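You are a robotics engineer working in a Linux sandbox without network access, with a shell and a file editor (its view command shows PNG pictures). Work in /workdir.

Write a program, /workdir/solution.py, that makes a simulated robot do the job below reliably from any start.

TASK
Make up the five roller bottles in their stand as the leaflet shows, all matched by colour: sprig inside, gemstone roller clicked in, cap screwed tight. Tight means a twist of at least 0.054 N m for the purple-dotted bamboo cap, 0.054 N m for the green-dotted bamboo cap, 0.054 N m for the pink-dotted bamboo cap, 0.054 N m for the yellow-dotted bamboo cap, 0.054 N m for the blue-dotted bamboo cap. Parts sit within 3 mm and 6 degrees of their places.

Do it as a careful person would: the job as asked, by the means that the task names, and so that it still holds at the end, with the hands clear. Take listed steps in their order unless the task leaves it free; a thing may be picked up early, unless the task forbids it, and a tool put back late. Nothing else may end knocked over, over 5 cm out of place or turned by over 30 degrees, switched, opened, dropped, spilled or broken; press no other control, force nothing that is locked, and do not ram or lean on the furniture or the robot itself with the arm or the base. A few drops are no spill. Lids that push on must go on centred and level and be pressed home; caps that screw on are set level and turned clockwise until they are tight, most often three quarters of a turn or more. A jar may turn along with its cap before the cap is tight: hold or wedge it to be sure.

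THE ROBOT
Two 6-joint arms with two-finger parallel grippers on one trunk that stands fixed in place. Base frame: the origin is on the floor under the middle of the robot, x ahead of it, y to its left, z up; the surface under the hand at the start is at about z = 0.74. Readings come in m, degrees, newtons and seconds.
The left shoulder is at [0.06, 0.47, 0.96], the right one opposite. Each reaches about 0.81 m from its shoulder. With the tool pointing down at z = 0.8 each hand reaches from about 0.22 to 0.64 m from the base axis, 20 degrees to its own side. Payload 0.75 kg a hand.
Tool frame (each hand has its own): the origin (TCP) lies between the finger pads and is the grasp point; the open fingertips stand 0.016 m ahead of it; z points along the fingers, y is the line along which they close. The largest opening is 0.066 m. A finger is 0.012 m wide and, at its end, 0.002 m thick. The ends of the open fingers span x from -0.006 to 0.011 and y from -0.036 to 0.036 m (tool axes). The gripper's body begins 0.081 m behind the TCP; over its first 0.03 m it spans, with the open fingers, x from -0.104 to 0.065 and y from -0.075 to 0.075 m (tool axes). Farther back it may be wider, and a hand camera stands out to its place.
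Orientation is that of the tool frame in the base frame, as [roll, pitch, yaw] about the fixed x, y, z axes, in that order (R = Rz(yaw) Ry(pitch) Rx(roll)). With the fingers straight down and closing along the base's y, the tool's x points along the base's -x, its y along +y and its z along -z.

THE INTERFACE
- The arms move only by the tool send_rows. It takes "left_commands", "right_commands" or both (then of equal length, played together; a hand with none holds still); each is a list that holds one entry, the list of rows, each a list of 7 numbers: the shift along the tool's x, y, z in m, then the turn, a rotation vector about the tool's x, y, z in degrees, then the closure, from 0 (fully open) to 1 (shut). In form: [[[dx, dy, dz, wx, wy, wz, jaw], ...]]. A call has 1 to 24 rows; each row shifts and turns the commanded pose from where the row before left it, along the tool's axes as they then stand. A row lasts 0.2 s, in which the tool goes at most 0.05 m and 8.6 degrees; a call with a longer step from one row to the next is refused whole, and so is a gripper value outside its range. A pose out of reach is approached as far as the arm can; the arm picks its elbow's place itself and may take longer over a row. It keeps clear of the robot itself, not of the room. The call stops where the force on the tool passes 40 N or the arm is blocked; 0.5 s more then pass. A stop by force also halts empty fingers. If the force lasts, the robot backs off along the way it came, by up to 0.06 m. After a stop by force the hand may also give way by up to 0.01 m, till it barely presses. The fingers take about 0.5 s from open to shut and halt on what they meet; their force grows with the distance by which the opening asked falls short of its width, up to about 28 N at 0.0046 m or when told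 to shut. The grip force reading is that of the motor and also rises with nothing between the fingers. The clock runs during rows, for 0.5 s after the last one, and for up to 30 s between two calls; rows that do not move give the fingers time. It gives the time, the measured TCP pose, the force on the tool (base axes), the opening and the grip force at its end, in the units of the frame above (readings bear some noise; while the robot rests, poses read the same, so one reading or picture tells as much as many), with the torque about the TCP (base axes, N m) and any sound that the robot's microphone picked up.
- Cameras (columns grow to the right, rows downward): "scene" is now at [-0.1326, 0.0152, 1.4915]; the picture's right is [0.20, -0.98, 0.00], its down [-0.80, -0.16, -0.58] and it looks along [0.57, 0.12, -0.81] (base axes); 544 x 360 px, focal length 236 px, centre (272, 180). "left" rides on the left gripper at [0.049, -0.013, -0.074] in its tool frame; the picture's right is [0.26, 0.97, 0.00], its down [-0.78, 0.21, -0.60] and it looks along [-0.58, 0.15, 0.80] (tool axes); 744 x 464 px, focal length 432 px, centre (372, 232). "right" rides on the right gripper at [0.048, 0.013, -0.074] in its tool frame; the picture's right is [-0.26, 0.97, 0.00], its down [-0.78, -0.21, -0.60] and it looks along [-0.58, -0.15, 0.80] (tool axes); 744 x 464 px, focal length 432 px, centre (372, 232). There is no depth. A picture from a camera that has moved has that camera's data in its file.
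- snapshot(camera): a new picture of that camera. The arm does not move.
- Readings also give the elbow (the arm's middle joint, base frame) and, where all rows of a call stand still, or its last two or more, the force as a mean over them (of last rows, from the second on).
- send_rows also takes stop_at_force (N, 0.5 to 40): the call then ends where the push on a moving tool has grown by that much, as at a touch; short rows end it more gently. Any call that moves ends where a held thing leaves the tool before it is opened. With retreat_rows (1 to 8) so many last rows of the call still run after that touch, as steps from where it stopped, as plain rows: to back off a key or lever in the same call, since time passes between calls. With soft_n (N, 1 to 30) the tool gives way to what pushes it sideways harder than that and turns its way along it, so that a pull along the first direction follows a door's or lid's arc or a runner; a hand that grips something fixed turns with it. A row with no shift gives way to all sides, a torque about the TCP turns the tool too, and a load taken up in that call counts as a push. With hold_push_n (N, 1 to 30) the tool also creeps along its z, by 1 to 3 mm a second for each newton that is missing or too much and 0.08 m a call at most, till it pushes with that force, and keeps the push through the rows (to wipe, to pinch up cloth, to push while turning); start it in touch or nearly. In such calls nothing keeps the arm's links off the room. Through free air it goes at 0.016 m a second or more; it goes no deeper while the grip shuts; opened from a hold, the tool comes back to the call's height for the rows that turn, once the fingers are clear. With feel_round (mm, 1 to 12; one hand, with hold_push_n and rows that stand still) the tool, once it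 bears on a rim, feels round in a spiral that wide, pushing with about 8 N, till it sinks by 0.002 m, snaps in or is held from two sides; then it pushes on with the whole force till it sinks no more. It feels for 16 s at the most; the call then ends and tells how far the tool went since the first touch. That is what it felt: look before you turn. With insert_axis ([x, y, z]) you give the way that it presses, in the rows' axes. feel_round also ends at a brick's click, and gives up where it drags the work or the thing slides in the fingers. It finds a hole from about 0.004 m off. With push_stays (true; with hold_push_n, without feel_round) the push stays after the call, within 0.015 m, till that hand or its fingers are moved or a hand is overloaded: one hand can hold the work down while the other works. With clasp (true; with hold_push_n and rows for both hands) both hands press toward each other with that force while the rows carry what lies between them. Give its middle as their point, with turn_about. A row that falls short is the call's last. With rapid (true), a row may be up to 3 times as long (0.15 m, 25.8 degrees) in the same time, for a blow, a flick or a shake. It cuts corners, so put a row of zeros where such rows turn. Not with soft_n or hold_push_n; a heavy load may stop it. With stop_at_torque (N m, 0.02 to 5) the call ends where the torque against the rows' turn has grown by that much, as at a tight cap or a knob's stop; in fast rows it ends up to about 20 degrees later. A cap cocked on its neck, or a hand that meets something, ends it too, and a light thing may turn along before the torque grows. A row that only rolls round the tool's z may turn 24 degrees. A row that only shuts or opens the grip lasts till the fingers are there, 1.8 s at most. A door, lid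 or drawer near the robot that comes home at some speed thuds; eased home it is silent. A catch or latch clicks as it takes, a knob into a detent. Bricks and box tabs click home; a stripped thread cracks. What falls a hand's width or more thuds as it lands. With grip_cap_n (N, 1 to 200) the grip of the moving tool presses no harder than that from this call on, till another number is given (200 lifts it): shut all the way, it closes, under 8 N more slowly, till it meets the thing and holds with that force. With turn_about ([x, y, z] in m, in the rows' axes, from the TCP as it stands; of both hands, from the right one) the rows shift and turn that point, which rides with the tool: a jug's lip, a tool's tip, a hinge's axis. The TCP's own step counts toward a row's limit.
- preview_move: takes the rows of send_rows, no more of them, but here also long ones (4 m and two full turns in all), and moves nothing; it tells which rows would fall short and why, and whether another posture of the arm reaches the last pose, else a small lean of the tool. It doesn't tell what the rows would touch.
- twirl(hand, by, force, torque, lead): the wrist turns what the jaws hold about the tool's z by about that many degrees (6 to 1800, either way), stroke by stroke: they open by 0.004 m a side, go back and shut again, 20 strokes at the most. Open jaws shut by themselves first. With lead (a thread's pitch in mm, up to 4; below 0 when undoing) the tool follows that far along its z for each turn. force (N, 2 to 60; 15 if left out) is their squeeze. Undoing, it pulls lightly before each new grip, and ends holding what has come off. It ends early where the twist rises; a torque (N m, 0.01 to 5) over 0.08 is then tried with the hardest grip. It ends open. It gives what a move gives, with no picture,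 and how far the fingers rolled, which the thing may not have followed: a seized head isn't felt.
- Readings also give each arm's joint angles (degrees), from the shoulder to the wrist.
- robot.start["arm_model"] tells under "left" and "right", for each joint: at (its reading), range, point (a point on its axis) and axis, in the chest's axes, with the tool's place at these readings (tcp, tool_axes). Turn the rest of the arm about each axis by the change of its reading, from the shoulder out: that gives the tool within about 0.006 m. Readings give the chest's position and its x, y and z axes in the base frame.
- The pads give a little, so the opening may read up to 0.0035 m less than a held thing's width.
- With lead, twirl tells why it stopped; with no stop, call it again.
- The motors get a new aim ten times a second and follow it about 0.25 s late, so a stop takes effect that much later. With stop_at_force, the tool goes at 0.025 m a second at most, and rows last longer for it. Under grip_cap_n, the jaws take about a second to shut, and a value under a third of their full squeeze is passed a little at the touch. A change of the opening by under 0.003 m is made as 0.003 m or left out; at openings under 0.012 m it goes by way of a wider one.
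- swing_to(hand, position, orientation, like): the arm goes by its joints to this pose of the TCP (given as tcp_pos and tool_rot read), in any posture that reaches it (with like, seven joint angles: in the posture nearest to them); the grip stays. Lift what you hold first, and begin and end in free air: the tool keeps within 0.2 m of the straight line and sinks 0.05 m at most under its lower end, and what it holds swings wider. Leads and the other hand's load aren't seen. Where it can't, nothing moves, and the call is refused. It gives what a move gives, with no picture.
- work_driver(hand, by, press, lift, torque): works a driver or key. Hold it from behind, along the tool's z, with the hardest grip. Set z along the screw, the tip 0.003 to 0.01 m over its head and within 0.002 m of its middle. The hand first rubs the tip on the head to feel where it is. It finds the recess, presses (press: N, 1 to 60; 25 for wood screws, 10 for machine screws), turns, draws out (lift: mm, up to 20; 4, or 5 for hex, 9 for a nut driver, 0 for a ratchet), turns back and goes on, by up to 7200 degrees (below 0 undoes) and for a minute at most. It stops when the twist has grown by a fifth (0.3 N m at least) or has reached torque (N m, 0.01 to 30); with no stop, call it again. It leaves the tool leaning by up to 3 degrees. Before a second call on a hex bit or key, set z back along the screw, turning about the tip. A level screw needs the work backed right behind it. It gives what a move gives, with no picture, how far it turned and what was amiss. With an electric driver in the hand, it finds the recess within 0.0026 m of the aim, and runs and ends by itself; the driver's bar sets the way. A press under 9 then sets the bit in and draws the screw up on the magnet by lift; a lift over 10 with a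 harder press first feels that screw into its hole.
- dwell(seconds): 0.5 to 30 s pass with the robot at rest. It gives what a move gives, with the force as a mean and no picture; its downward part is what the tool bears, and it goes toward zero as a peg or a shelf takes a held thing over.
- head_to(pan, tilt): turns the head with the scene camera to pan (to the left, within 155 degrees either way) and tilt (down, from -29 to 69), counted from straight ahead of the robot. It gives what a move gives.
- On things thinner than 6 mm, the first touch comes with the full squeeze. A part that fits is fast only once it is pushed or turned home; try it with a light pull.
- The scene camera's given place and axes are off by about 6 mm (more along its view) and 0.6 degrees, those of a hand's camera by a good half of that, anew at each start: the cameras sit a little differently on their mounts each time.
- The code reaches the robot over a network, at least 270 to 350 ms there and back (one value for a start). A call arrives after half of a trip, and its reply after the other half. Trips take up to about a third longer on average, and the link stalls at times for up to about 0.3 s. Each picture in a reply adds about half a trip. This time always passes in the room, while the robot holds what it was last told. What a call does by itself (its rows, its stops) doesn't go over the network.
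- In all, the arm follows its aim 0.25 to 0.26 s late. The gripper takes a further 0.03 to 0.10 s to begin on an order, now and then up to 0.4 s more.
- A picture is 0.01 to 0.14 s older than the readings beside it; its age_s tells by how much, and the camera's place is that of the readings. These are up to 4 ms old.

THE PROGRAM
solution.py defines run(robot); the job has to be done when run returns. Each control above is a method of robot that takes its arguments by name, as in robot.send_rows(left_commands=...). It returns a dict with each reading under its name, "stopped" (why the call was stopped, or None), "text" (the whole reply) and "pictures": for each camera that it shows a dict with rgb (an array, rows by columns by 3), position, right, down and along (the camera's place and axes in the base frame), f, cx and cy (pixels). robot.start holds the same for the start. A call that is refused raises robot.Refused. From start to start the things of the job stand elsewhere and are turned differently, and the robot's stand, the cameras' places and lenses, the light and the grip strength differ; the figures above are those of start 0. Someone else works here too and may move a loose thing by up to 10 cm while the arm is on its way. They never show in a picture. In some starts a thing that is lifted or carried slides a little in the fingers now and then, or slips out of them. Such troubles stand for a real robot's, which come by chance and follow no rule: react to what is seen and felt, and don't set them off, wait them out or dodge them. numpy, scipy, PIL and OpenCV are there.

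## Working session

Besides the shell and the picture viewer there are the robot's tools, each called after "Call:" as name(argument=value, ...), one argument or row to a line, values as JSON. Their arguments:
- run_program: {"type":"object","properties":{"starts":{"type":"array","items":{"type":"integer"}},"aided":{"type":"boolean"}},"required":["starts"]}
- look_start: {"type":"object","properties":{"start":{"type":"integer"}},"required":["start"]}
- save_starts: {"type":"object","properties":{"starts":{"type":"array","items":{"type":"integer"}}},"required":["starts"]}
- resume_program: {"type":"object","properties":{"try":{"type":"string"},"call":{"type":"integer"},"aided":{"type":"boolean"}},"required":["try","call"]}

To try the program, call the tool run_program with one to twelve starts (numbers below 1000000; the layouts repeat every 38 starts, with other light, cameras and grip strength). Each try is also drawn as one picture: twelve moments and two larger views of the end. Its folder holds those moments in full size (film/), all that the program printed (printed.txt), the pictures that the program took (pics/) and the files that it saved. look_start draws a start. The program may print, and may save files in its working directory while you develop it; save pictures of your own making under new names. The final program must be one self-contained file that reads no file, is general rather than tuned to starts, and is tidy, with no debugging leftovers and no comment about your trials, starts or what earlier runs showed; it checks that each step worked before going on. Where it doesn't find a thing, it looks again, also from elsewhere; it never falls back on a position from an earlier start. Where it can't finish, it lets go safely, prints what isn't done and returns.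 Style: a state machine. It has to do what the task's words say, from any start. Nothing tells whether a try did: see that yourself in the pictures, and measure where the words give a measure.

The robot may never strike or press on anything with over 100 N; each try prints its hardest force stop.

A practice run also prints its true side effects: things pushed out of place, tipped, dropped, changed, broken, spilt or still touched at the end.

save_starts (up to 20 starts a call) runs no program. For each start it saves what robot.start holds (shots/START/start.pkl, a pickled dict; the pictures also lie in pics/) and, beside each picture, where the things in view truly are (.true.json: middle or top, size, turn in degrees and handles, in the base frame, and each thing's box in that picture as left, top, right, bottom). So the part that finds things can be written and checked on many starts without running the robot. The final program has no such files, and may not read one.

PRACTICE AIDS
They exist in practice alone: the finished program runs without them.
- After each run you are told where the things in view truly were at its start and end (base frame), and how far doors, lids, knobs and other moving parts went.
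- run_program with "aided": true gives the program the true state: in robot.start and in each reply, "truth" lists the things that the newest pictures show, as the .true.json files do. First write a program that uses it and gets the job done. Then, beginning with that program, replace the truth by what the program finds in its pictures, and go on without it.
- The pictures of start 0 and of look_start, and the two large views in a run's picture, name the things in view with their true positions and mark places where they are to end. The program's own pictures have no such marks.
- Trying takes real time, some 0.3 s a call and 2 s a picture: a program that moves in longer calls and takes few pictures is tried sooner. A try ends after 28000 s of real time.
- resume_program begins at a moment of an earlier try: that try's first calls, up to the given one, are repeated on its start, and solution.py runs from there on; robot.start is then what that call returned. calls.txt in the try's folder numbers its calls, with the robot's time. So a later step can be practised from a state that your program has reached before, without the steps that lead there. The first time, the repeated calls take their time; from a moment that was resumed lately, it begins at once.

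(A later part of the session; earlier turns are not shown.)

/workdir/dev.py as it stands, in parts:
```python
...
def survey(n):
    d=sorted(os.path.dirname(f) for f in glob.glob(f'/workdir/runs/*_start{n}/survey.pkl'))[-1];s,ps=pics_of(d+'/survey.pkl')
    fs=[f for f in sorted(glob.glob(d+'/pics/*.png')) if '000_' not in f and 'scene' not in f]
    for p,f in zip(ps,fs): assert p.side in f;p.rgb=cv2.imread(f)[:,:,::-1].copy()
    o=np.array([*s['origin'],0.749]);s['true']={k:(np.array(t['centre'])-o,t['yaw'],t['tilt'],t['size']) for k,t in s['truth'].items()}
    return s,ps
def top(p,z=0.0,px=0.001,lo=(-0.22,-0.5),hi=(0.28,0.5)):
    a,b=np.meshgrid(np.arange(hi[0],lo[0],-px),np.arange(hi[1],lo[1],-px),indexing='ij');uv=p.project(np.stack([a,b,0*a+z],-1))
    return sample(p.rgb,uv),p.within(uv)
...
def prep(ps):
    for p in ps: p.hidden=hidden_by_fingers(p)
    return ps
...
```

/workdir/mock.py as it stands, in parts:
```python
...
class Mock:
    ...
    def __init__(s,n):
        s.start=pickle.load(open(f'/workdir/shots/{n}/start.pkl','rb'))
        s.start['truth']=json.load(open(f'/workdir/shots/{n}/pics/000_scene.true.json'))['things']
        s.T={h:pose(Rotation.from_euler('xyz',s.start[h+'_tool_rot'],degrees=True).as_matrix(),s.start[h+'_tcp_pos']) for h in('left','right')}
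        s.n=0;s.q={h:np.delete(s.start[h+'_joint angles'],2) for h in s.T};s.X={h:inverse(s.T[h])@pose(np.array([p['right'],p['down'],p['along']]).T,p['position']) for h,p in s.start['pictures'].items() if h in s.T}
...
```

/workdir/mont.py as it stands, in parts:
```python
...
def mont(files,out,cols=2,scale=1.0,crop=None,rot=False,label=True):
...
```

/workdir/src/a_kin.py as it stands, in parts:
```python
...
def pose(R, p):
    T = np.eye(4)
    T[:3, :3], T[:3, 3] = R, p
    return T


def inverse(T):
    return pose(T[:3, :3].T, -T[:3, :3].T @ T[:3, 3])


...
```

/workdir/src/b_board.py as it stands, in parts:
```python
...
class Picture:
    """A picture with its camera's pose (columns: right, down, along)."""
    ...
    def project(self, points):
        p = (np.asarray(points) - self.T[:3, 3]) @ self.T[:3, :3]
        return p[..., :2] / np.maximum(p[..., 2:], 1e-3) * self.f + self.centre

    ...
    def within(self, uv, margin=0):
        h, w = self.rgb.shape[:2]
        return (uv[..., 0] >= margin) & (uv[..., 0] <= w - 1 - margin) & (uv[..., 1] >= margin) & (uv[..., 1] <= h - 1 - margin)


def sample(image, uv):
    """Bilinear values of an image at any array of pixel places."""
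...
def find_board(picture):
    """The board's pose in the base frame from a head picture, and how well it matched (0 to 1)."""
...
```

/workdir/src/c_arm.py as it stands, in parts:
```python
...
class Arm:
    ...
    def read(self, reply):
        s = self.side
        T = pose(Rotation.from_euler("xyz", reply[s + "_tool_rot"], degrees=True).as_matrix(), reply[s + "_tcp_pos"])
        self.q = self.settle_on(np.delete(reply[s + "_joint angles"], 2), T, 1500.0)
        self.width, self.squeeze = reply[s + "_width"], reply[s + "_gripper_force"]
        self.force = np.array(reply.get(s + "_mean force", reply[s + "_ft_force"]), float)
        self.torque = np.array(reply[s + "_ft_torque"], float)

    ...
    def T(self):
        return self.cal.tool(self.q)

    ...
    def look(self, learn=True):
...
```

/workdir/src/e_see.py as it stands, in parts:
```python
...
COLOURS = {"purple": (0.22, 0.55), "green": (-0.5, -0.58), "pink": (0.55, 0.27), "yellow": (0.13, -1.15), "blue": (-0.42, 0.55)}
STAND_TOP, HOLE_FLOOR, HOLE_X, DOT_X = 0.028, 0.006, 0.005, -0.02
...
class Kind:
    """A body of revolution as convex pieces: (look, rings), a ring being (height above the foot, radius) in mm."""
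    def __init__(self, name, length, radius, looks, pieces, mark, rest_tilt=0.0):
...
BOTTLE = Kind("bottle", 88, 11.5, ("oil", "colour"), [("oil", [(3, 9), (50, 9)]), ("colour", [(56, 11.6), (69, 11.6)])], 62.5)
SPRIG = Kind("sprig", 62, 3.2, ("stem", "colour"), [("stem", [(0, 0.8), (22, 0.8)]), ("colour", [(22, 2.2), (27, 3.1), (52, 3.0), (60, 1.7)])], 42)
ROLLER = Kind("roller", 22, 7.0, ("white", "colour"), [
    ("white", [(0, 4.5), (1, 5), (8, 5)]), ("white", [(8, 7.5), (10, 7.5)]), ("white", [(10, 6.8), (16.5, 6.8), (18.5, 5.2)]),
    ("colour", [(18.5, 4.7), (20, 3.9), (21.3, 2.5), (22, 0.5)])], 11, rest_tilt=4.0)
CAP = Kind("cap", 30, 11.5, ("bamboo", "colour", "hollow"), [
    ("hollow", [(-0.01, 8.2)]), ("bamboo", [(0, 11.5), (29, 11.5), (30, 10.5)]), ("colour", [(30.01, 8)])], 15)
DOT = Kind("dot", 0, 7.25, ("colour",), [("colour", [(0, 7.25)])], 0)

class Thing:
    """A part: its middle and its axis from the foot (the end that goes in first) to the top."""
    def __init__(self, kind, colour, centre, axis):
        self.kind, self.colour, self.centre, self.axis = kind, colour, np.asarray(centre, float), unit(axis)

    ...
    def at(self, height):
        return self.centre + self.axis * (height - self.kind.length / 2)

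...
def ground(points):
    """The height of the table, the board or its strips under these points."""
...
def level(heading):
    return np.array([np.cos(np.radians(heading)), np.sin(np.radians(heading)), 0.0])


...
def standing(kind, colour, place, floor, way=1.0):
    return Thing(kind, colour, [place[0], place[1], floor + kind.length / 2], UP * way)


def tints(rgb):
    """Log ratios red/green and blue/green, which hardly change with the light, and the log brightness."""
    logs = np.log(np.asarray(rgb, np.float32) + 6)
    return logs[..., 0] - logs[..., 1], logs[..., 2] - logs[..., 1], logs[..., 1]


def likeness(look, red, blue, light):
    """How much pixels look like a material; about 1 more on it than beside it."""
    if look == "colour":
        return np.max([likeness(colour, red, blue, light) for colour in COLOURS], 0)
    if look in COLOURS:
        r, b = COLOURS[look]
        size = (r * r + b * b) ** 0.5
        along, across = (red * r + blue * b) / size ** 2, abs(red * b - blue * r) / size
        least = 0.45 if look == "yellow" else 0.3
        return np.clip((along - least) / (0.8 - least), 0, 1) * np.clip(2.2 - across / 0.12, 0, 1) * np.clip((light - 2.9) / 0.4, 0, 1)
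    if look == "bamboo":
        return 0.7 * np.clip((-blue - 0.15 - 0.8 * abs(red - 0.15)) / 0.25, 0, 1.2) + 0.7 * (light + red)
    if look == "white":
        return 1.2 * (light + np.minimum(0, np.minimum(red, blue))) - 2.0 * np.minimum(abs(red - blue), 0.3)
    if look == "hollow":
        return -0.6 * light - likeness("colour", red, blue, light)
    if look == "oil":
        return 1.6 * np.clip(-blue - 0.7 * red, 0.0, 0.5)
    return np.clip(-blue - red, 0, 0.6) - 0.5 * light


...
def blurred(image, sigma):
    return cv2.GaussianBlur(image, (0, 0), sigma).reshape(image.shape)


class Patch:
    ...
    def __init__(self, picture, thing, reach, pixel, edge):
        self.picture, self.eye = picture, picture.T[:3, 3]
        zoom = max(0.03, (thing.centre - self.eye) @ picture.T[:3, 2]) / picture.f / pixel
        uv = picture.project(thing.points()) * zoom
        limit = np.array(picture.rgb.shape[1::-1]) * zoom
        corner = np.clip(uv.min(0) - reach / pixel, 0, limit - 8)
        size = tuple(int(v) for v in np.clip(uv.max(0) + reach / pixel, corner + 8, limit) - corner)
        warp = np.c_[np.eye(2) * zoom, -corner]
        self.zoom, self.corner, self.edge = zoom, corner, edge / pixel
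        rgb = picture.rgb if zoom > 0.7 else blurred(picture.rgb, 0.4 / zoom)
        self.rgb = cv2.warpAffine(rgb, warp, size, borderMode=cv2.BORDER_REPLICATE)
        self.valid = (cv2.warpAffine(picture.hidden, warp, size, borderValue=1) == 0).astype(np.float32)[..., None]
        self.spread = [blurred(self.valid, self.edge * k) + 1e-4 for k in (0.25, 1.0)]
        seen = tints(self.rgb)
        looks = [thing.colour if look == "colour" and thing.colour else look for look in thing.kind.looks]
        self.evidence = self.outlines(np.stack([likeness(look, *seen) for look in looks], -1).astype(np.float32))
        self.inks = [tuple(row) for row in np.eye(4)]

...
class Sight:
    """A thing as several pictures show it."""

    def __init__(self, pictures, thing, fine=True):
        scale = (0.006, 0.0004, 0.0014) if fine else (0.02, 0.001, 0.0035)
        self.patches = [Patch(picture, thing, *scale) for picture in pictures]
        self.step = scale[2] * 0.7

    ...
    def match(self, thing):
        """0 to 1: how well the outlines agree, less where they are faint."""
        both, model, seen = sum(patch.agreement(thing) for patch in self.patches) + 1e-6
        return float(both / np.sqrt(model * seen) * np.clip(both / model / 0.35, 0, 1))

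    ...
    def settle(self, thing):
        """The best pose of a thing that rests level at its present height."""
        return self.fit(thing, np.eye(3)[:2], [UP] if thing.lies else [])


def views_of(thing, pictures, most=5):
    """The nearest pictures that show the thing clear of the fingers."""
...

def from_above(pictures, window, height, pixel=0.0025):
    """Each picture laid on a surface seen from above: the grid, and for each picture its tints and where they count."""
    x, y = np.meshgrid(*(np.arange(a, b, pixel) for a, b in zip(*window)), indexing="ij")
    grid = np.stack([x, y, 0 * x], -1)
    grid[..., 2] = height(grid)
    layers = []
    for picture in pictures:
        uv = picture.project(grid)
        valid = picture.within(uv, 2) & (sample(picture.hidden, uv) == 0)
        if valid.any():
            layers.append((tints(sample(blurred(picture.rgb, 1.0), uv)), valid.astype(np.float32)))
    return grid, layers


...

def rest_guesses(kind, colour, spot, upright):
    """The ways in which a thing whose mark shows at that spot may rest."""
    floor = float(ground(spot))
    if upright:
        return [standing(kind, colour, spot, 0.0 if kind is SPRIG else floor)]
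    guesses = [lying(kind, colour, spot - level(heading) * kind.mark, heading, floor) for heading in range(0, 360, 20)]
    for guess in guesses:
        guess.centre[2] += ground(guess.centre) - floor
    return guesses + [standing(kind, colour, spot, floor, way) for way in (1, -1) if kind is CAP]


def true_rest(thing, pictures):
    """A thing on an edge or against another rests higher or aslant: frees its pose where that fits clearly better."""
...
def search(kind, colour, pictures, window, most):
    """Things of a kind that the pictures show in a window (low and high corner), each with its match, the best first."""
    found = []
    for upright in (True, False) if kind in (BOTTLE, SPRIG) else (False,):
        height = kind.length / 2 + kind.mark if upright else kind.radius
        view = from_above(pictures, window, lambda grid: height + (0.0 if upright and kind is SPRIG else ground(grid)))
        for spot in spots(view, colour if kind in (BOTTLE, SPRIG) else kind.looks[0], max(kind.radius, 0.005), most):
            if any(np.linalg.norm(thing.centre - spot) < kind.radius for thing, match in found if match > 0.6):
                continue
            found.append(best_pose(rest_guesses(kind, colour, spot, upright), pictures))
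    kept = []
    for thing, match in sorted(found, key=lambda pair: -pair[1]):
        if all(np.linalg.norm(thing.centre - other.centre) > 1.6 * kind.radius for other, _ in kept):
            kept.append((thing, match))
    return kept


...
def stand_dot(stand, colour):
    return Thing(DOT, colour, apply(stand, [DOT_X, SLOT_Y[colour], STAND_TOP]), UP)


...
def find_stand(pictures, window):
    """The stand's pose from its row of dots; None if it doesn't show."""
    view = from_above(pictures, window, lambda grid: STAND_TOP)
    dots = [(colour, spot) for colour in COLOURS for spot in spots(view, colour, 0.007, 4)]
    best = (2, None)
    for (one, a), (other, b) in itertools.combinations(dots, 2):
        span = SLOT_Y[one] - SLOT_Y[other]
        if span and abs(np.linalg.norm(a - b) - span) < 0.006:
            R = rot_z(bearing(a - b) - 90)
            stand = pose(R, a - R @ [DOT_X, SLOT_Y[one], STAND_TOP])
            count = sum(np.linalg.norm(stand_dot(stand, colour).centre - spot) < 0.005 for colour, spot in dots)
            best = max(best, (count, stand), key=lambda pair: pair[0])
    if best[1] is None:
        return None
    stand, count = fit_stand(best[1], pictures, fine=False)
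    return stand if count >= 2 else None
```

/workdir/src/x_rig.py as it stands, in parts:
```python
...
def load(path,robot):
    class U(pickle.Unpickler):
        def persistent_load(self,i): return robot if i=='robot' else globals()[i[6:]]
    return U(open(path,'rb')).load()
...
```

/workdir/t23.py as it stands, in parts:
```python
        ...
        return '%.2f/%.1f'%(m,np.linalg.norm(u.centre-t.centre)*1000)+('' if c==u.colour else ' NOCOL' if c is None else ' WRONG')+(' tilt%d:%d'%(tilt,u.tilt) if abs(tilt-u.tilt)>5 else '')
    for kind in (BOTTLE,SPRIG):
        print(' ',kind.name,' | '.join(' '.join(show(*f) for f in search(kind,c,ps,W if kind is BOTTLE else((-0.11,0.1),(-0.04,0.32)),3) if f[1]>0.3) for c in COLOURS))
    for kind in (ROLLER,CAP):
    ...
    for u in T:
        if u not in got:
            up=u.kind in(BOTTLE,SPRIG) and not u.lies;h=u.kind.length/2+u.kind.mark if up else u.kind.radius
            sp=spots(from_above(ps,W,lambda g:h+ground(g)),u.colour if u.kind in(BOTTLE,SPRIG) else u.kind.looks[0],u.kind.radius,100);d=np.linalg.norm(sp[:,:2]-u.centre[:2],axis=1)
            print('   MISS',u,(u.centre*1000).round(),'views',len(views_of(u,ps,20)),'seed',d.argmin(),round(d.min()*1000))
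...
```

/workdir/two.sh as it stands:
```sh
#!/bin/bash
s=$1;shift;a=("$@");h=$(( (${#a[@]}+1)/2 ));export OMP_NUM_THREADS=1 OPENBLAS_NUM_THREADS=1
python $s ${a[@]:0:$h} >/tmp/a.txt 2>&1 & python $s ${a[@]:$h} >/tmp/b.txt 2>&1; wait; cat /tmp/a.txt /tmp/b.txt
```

```bash
cd /workdir; python - <<'E'
s=open('src/e_see.py').read()
a=s.index("def from_above");b=s.index("def rest_guesses")
s=s[:a]+'''def from_above(pictures, window, height, front=0.0, pixel=0.0025):
    """The pictures laid on a surface and seen from above, each grid point moved by `front` toward the camera."""
    x, y = np.meshgrid(*(np.arange(a, b, pixel) for a, b in zip(*window)), indexing="ij")
    grid = np.stack([x, y, 0 * x], -1)
    grid[..., 2] = height(grid)
    layers = []
    for picture in pictures:
        toward = (picture.T[:3, 3] - grid) * [1, 1, 0]
        uv = picture.project(grid + toward * (front / (np.linalg.norm(toward, axis=-1, keepdims=True) + 1e-6)))
        valid = picture.within(uv, 2) & (sample(picture.hidden, uv) == 0)
        if valid.any():
            layers.append((tints(sample(blurred(picture.rgb, 1.0), uv)), valid.astype(np.float32)))
    return grid, layers


def spots(view, look, radius, most):
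    """Places where a blob of that look and size stands out all round in all the pictures, the clearest first."""
    grid, layers = view
    size = radius / (grid[1, 0, 0] - grid[0, 0, 0])
    ring = [np.round(level(heading)[:2] * size * 1.9).astype(int) for heading in range(0, 360, 45)]
    total, count = np.zeros(grid.shape[:2], np.float32), 0.5
    for seen, valid in layers:
        weight = blurred(valid, size * 0.45)
        image = blurred(likeness(look, *seen).astype(np.float32) * valid, size * 0.45) / (weight + 1e-3)
        rise = np.sort([(image - np.roll(image, step, (0, 1))) * np.roll(weight, step, (0, 1)) for step in ring], 0)[:4].mean(0)
        weight = valid * blurred(valid, size) ** 4
        total, count = total + weight * np.sqrt(np.clip(rise, 0, 0.5)), count + weight
    total = blurred(total / count, size * 0.3)
    peaks = (total == cv2.dilate(total, np.ones((5, 5), np.uint8))) & (total > 0.1)
    return grid[peaks][np.argsort(-total[peaks])[:most]]


def best_pose(kind, colour, spot, upright, pictures):
    """The resting pose that fits best round a spot, and how well it matches."""
    guesses = rest_guesses(kind, colour, spot, upright)
    pictures = views_of(guesses[0], pictures, 4)
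    if not pictures:
        return guesses[0], 0.0
    sight = Sight(pictures, guesses[0], fine=False, reach=0.016 + 2 * abs(kind.mark) + kind.length * (kind.mark > 0 and not upright))
    thing = sight.settle(max(guesses, key=sight.score))
    if not upright:
        guesses = sorted(rest_guesses(kind, colour, thing.at(kind.length / 2 + kind.mark), upright), key=sight.score)[-3:]
        thing = max([thing] + [sight.settle(guess) for guess in guesses], key=sight.score)
    if sight.match(thing) < 0.25:
        return thing, 0.0
    return refined(thing, pictures)


def refined(thing, pictures):
    sight, options = Sight(pictures, thing), [thing]
    if thing.kind in (ROLLER, CAP):
        options.append(Thing(thing.kind, thing.colour, thing.centre, thing.axis * ([-1, -1, 1] if thing.lies else -1)))
    thing = max((sight.settle(option) for option in options), key=sight.score)
    if thing.lies or thing.kind is CAP:
        thing = true_rest(thing, pictures)
    return thing, Sight(pictures, thing, fine=False).match(thing)


'''+s[b:]
s=s.replace('''    def __init__(self, pictures, thing, fine=True):
        scale = (0.006, 0.0004, 0.0014) if fine else (0.02, 0.001, 0.0035)
''','''    def __init__(self, pictures, thing, fine=True, reach=0.016):
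        scale = (0.006, 0.0004, 0.0014) if fine else (reach, 0.001, 0.0035)
''')
s=s.replace("found.append(best_pose(rest_guesses(kind, colour, spot, upright), pictures))","found.append(best_pose(kind, colour, spot, upright, pictures))")
s=s.replace("""        view = from_above(pictures, window, lambda grid: height + (0.0 if upright and kind is SPRIG else ground(grid)))""",
"""        view = from_above(pictures, window, lambda grid: height + (0.0 if upright and kind is SPRIG else ground(grid)), kind.radius * upright)""")
s=s.replace("""    if look in COLOURS:
""","""    if look.startswith("dot "):
        return 0.7 * likeness(look[4:], red, blue, light) + 0.9 * (light + np.maximum(0, np.maximum(red, blue)))
    if look in COLOURS:
""")
s=s.replace("""        looks = [thing.colour if look == "colour" and thing.colour else look for look in thing.kind.looks]""","""        looks = [look.replace("colour", thing.colour or "colour") for look in thing.kind.looks]""")
s=s.replace("""DOT = Kind("dot", 0, 7.25, ("colour",), [("colour", [(0, 7.25)])], 0)""","""DOT = Kind("dot", 0, 7.25, ("dot colour",), [("dot colour", [(0, 7.25)])], 0)""")
s=s.replace("spots(view, colour, 0.007, 4)","spots(view, \"dot \" + colour, 0.006, 6)")
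open('src/e_see.py','w').write(s)
s=open('t23.py').read()
s=s.replace("lambda g:h+ground(g))","lambda g:h+ground(g),u.kind.radius*up)").replace("for kind in (BOTTLE,SPRIG):","for kind in (BOTTLE,):").replace("if u not in got:","if u not in got and u.kind is not SPRIG:").replace("f[1]>0.3","f[1]>0.35")
open('t23.py','w').write(s)
E
./two.sh t23.py $(seq 0 11)
```

```text
== 0 stand [40.16  0.21]
  bottle 0.71/0.1 | 0.70/0.9 | 0.69/0.6 | 0.55/0.8 | 0.37/10.4
  roller 5 0.86/0.6  0.85/0.7  0.74/0.4  0.74/0.3  0.71/0.8  ?0.45(193,-221)  ?0.39(-131,-314)
  cap 5 0.81/0.9  0.75/0.6  0.74/0.9  0.72/0.7  0.68/1.7 NOCOL
  7.9s
== 1 stand [40.1  0.3]
  bottle 0.52/0.5 | 0.51/0.7 | 0.46/10.8 | 0.54/0.6 | 0.69/0.6
  roller 5 0.85/0.4  0.85/0.6 NOCOL  0.75/0.1  0.72/0.3  0.70/0.7  ?0.45(-131,314)  ?0.41(-130,-314)
  cap 5 0.86/1.0 NOCOL  0.82/1.2  0.82/0.6 NOCOL  0.76/0.8  0.69/1.1 NOCOL
  8.1s
== 2 stand [40.11  0.25]
  bottle 0.63/0.5 | 0.57/2.3 | 0.69/0.8 | 0.53/0.8 | 0.64/0.6
  roller 5 0.86/0.3  0.77/1.4 NOCOL  0.76/1.2  0.76/0.5  0.76/0.9  ?0.39(198,-180)
  cap 5 0.79/0.6 NOCOL  0.78/0.4  0.75/0.6  0.73/0.6 NOCOL  0.68/0.6 NOCOL
  8.2s
== 3 stand [40.1   0.23]
  bottle 0.59/0.6 | 0.44/0.7 | 0.69/0.6 | 0.53/0.5 | 0.68/0.6
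  roller 5 0.88/0.7  0.87/0.4  0.86/1.2 NOCOL  0.79/0.4  0.73/0.5  ?0.46(-132,-313)  ?0.45(182,-162)  ?0.43(-132,313)
  cap 5 0.83/0.8  0.81/0.7  0.74/1.0  0.69/0.9 NOCOL  0.67/0.6 NOCOL
  7.8s
== 4 stand [40.06  0.22]
  bottle 0.67/0.7 | 0.62/1.1 | 0.71/0.5 | 0.54/1.2 | 0.74/0.3
  roller 5 0.82/0.6  0.75/0.6  0.64/0.4  0.64/1.0  0.63/0.1  ?0.44(-131,-313)  ?0.43(209,210)  ?0.40(180,-191)  ?0.36(-68,-313)
  cap 5 0.75/0.6  0.72/0.7  0.67/0.5 NOCOL  0.62/0.8 NOCOL  0.61/0.9
  8.0s
== 5 stand [40.29  0.37]
  bottle 0.64/0.7 | ?0.39(144,270)green | 0.68/0.6 | 0.50/0.6 | 0.40/10.8
  roller 5 0.87/0.8  0.82/0.3  0.81/1.2 NOCOL  0.81/0.5  0.79/1.0 NOCOL  ?0.40(-131,314)
  cap 5 0.82/0.7  0.81/0.7  0.71/2.5 NOCOL  0.70/0.5 NOCOL
   MISS green bottle [136. 270.  44.] views 3 seed 0 5
   MISS yellow cap [  95. -220.   15.] views 7 seed 4 5
  7.9s
== 6 stand [40.02  0.27]
  bottle 0.63/0.6 | 0.58/0.8 | 0.70/0.7 | 0.51/0.7 | 0.64/0.5
  roller 5 0.83/0.3  0.79/0.8  0.78/0.5  0.77/0.1  0.77/0.5  ?0.43(-131,-314)
  cap 5 0.79/0.7  0.76/0.6 NOCOL  0.76/0.6 NOCOL  0.69/0.5  0.66/0.8
  7.7s
== 7 stand [40.07  0.24]
  bottle 0.65/0.7 | 0.54/0.9 | 0.66/0.8 | 0.52/0.9 | 0.65/0.4
  roller 5 0.86/0.3  0.85/0.3  0.83/0.8  0.74/0.2  0.74/1.1 NOCOL  ?0.48(174,-257)  ?0.45(-131,-314)
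  cap 5 0.82/0.4  0.81/0.5  0.73/0.6  0.68/0.9 NOCOL  0.68/0.8 NOCOL
  8.0s
== 8 stand False
  bottle 0.67/0.8 | 0.46/0.8 | 0.69/0.5 | 0.37/0.8 | 0.62/0.4
  roller 5 0.91/0.3 NOCOL  0.82/0.6  0.80/0.3  0.79/0.5  0.77/0.8  ?0.46(-130,313)  ?0.42(198,-183)
  cap 5 0.73/1.0  0.73/0.6  0.70/1.9 NOCOL  0.70/0.7 NOCOL  0.65/0.8 NOCOL
  7.7s
== 9 stand [40.12  0.38]
  bottle 0.66/0.7 | 0.60/1.4 | 0.70/0.5 | 0.56/0.8 | 0.68/0.6
  roller 5 0.85/0.6  0.84/0.4  0.83/0.6 NOCOL  0.82/0.7  0.78/0.2  ?0.42(195,-125)  ?0.38(56,401)green  ?0.35(-133,-308)
  cap 5 0.81/0.3 NOCOL  0.74/0.7 NOCOL  0.69/1.0  0.64/1.1 NOCOL  0.63/1.0
  7.6s
== 10 stand [40.11  0.37]
  bottle 0.64/0.4 | 0.50/2.1 | 0.47/11.9 | 0.54/0.8 | 0.67/0.4
  roller 5 0.85/0.9  0.80/0.5  0.73/0.9 NOCOL  0.67/0.8  0.67/0.4  ?0.46(-131,314)  ?0.41(191,193)  ?0.39(88,-342)yellow
  cap 5 0.85/0.5  0.80/0.5  0.71/0.7 NOCOL  0.71/1.5 NOCOL  0.63/0.7 NOCOL
  7.7s
== 11 stand [40.18  0.34]
  bottle 0.69/0.8 | 0.66/1.0 | 0.74/0.4 | 0.40/0.7 | 0.52/11.2
  roller 5 0.85/0.3  0.80/0.3  0.78/0.4  0.78/0.5 NOCOL  0.75/0.5  ?0.50(70,-372)green  ?0.40(-132,312)
  cap 5 0.89/0.5 NOCOL  0.84/0.9  0.82/0.8 NOCOL  0.78/0.6  0.75/0.5 NOCOL
  7.4s
```

```bash
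cd /workdir; python - <<'E'
s=open('src/e_see.py').read()
s=s.replace('''    if upright:
        return [standing(kind, colour, spot, 0.0 if kind is SPRIG else floor)]
''','''    near = [spot + np.array([i, j, 0]) * 0.35 * kind.radius for i in range(-3, 4) for j in range(-3, 4) if i * i + j * j < 11]
    near.sort(key=lambda place: np.linalg.norm(place - spot))
    if upright:
        return [standing(kind, colour, place, 0.0 if kind is SPRIG else ground(place)) for place in near]
''').replace("[standing(kind, colour, spot, floor, way) for way in (1, -1) if kind is CAP]","[standing(kind, colour, place, floor, way) for place in near[:9] for way in (1, -1) if kind is CAP]")
s=s.replace("reach=0.016 + 2 * abs(kind.mark) + kind.length * (kind.mark > 0 and not upright))","reach=0.02 + kind.length * (kind.mark > 0 and not upright))")
open('src/e_see.py','w').write(s)
E
cat > t25.py <<'E'
from dev import *
s,ps=survey(8);prep(ps);W=((-0.21,-0.41),(0.23,0.43));view=from_above(ps,W,lambda g:STAND_TOP);st=pose(np.eye(3),[0.04,0,0]);ims=[]
for c in COLOURS:
    d=stand_dot(st,c);sp=spots(view,'dot '+c,0.006,30);e=np.linalg.norm(sp-d.centre,axis=1);V=views_of(d,ps,4)
    print(c,e.argmin(),round(e.min()*1000),Sight(V,d).match(d),Sight(V,d,False).match(d),[sample(p.rgb,p.project(d.centre)[None])[0].tolist() for p in V])
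E
python t25.py; ./two.sh t23.py 0 1 5 10 11 8 | grep -v roller
```

```text
purple 0 1 0.71861332654953 0.7838111519813538 [[198, 152, 255], [212, 164, 255], [208, 158, 254], [220, 170, 255]]
green 0 2 0.43877795338630676 0.5912030339241028 [[149, 228, 128], [138, 216, 117], [151, 227, 130], [154, 220, 134]]
pink 0 0 0.22640889883041382 0.1883251667022705 [[255, 222, 255], [255, 226, 255], [255, 205, 255], [255, 217, 255]]
yellow 0 1 0.29770615696907043 0.22601477801799774 [[255, 255, 131], [255, 255, 128], [254, 254, 142], [254, 254, 174]]
blue 0 0 0.4177728295326233 0.6130330562591553 [[116, 172, 255], [118, 175, 255], [102, 153, 255], [113, 168, 255]]
== 0 stand [40.16  0.21]
  bottle 0.71/0.3 | 0.70/0.8 | 0.70/0.7 | 0.55/0.8 | 0.66/0.5
  cap 5 0.81/0.9  0.75/0.6  0.74/0.9  0.72/0.7  0.68/1.7 NOCOL
  8.5s
== 1 stand [40.1  0.3]
  bottle 0.52/0.6 | 0.51/0.6 | 0.71/0.6 | 0.54/0.5 | 0.69/0.6
  cap 5 0.86/1.0 NOCOL  0.82/1.2  0.82/0.6 NOCOL  0.76/0.8  0.69/1.1 NOCOL
  7.9s
== 5 stand [40.29  0.37]
  bottle 0.64/0.7 | 0.55/1.4 | 0.68/0.6 | 0.50/0.6 | 0.65/0.5
  cap 5 0.82/0.7  0.81/0.7  0.71/2.5 NOCOL  0.70/0.5 NOCOL  0.48/0.3
  8.0s
== 10 stand [40.11  0.37]
  bottle 0.64/0.5 | 0.50/2.1 | 0.68/0.7 | 0.54/0.8 | 0.67/0.5
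  cap 5 0.84/0.6  0.80/0.5  0.72/0.7 NOCOL  0.71/1.5 NOCOL  0.62/0.6 NOCOL
  8.5s
== 11 stand [40.18  0.34]
  bottle 0.69/0.8 | 0.66/1.0 | 0.74/0.4 | 0.40/0.7 | 0.65/0.6
  cap 5 0.89/0.5 NOCOL  0.84/0.9  0.82/0.8 NOCOL  0.78/0.6  0.75/0.5 NOCOL
  7.8s
== 8 stand False
  bottle 0.67/0.8 | 0.46/0.8 | 0.69/0.4 | 0.37/0.8 | 0.61/0.3
  cap 5 0.73/1.0  0.73/0.6  0.70/1.9 NOCOL  0.70/0.7 NOCOL  0.65/0.8 NOCOL
  7.9s
```

```bash
cd /workdir; python - <<'E'
s=open('src/e_see.py').read()
s=s.replace("0.9 * (light + np.maximum(0, np.maximum(red, blue)))","0.9 * (light + blue * (COLOURS[look[4:]][1] > 0))")
open('src/e_see.py','w').write(s)
E
python t25.py | cut -c1-60; python - <<'E'
from dev import *
ims=[]
for n in range(12,38):
    st=pickle.load(open(f'shots/{n}/start.pkl','rb'));p=Picture(st['pictures']['scene']);B,_=find_board(p);p.T=inverse(B)@p.T
    im=top(p,0,0.0035,(-0.25,-0.6),(0.45,0.7))[0][:,:,::-1].copy();im=np.clip(im*(130/np.median(im)),0,255).astype(np.uint8);cv2.putText(im,str(n),(3,14),0,0.5,(0,255,255),1);ims.append(im)
mont(ims,'v/m.png',5)
E
```

```text
purple 0 1 0.8560835123062134 0.9022423624992371 [[198, 152,
green 0 2 0.6300324201583862 0.7200778126716614 [[149, 228, 
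pink 1 0 0.572277307510376 0.47875362634658813 [[255, 222, 2
yellow 0 1 0.5646633505821228 0.45919933915138245 [[255, 255
blue 0 0 0.6604026556015015 0.7754356861114502 [[116, 172, 2
```

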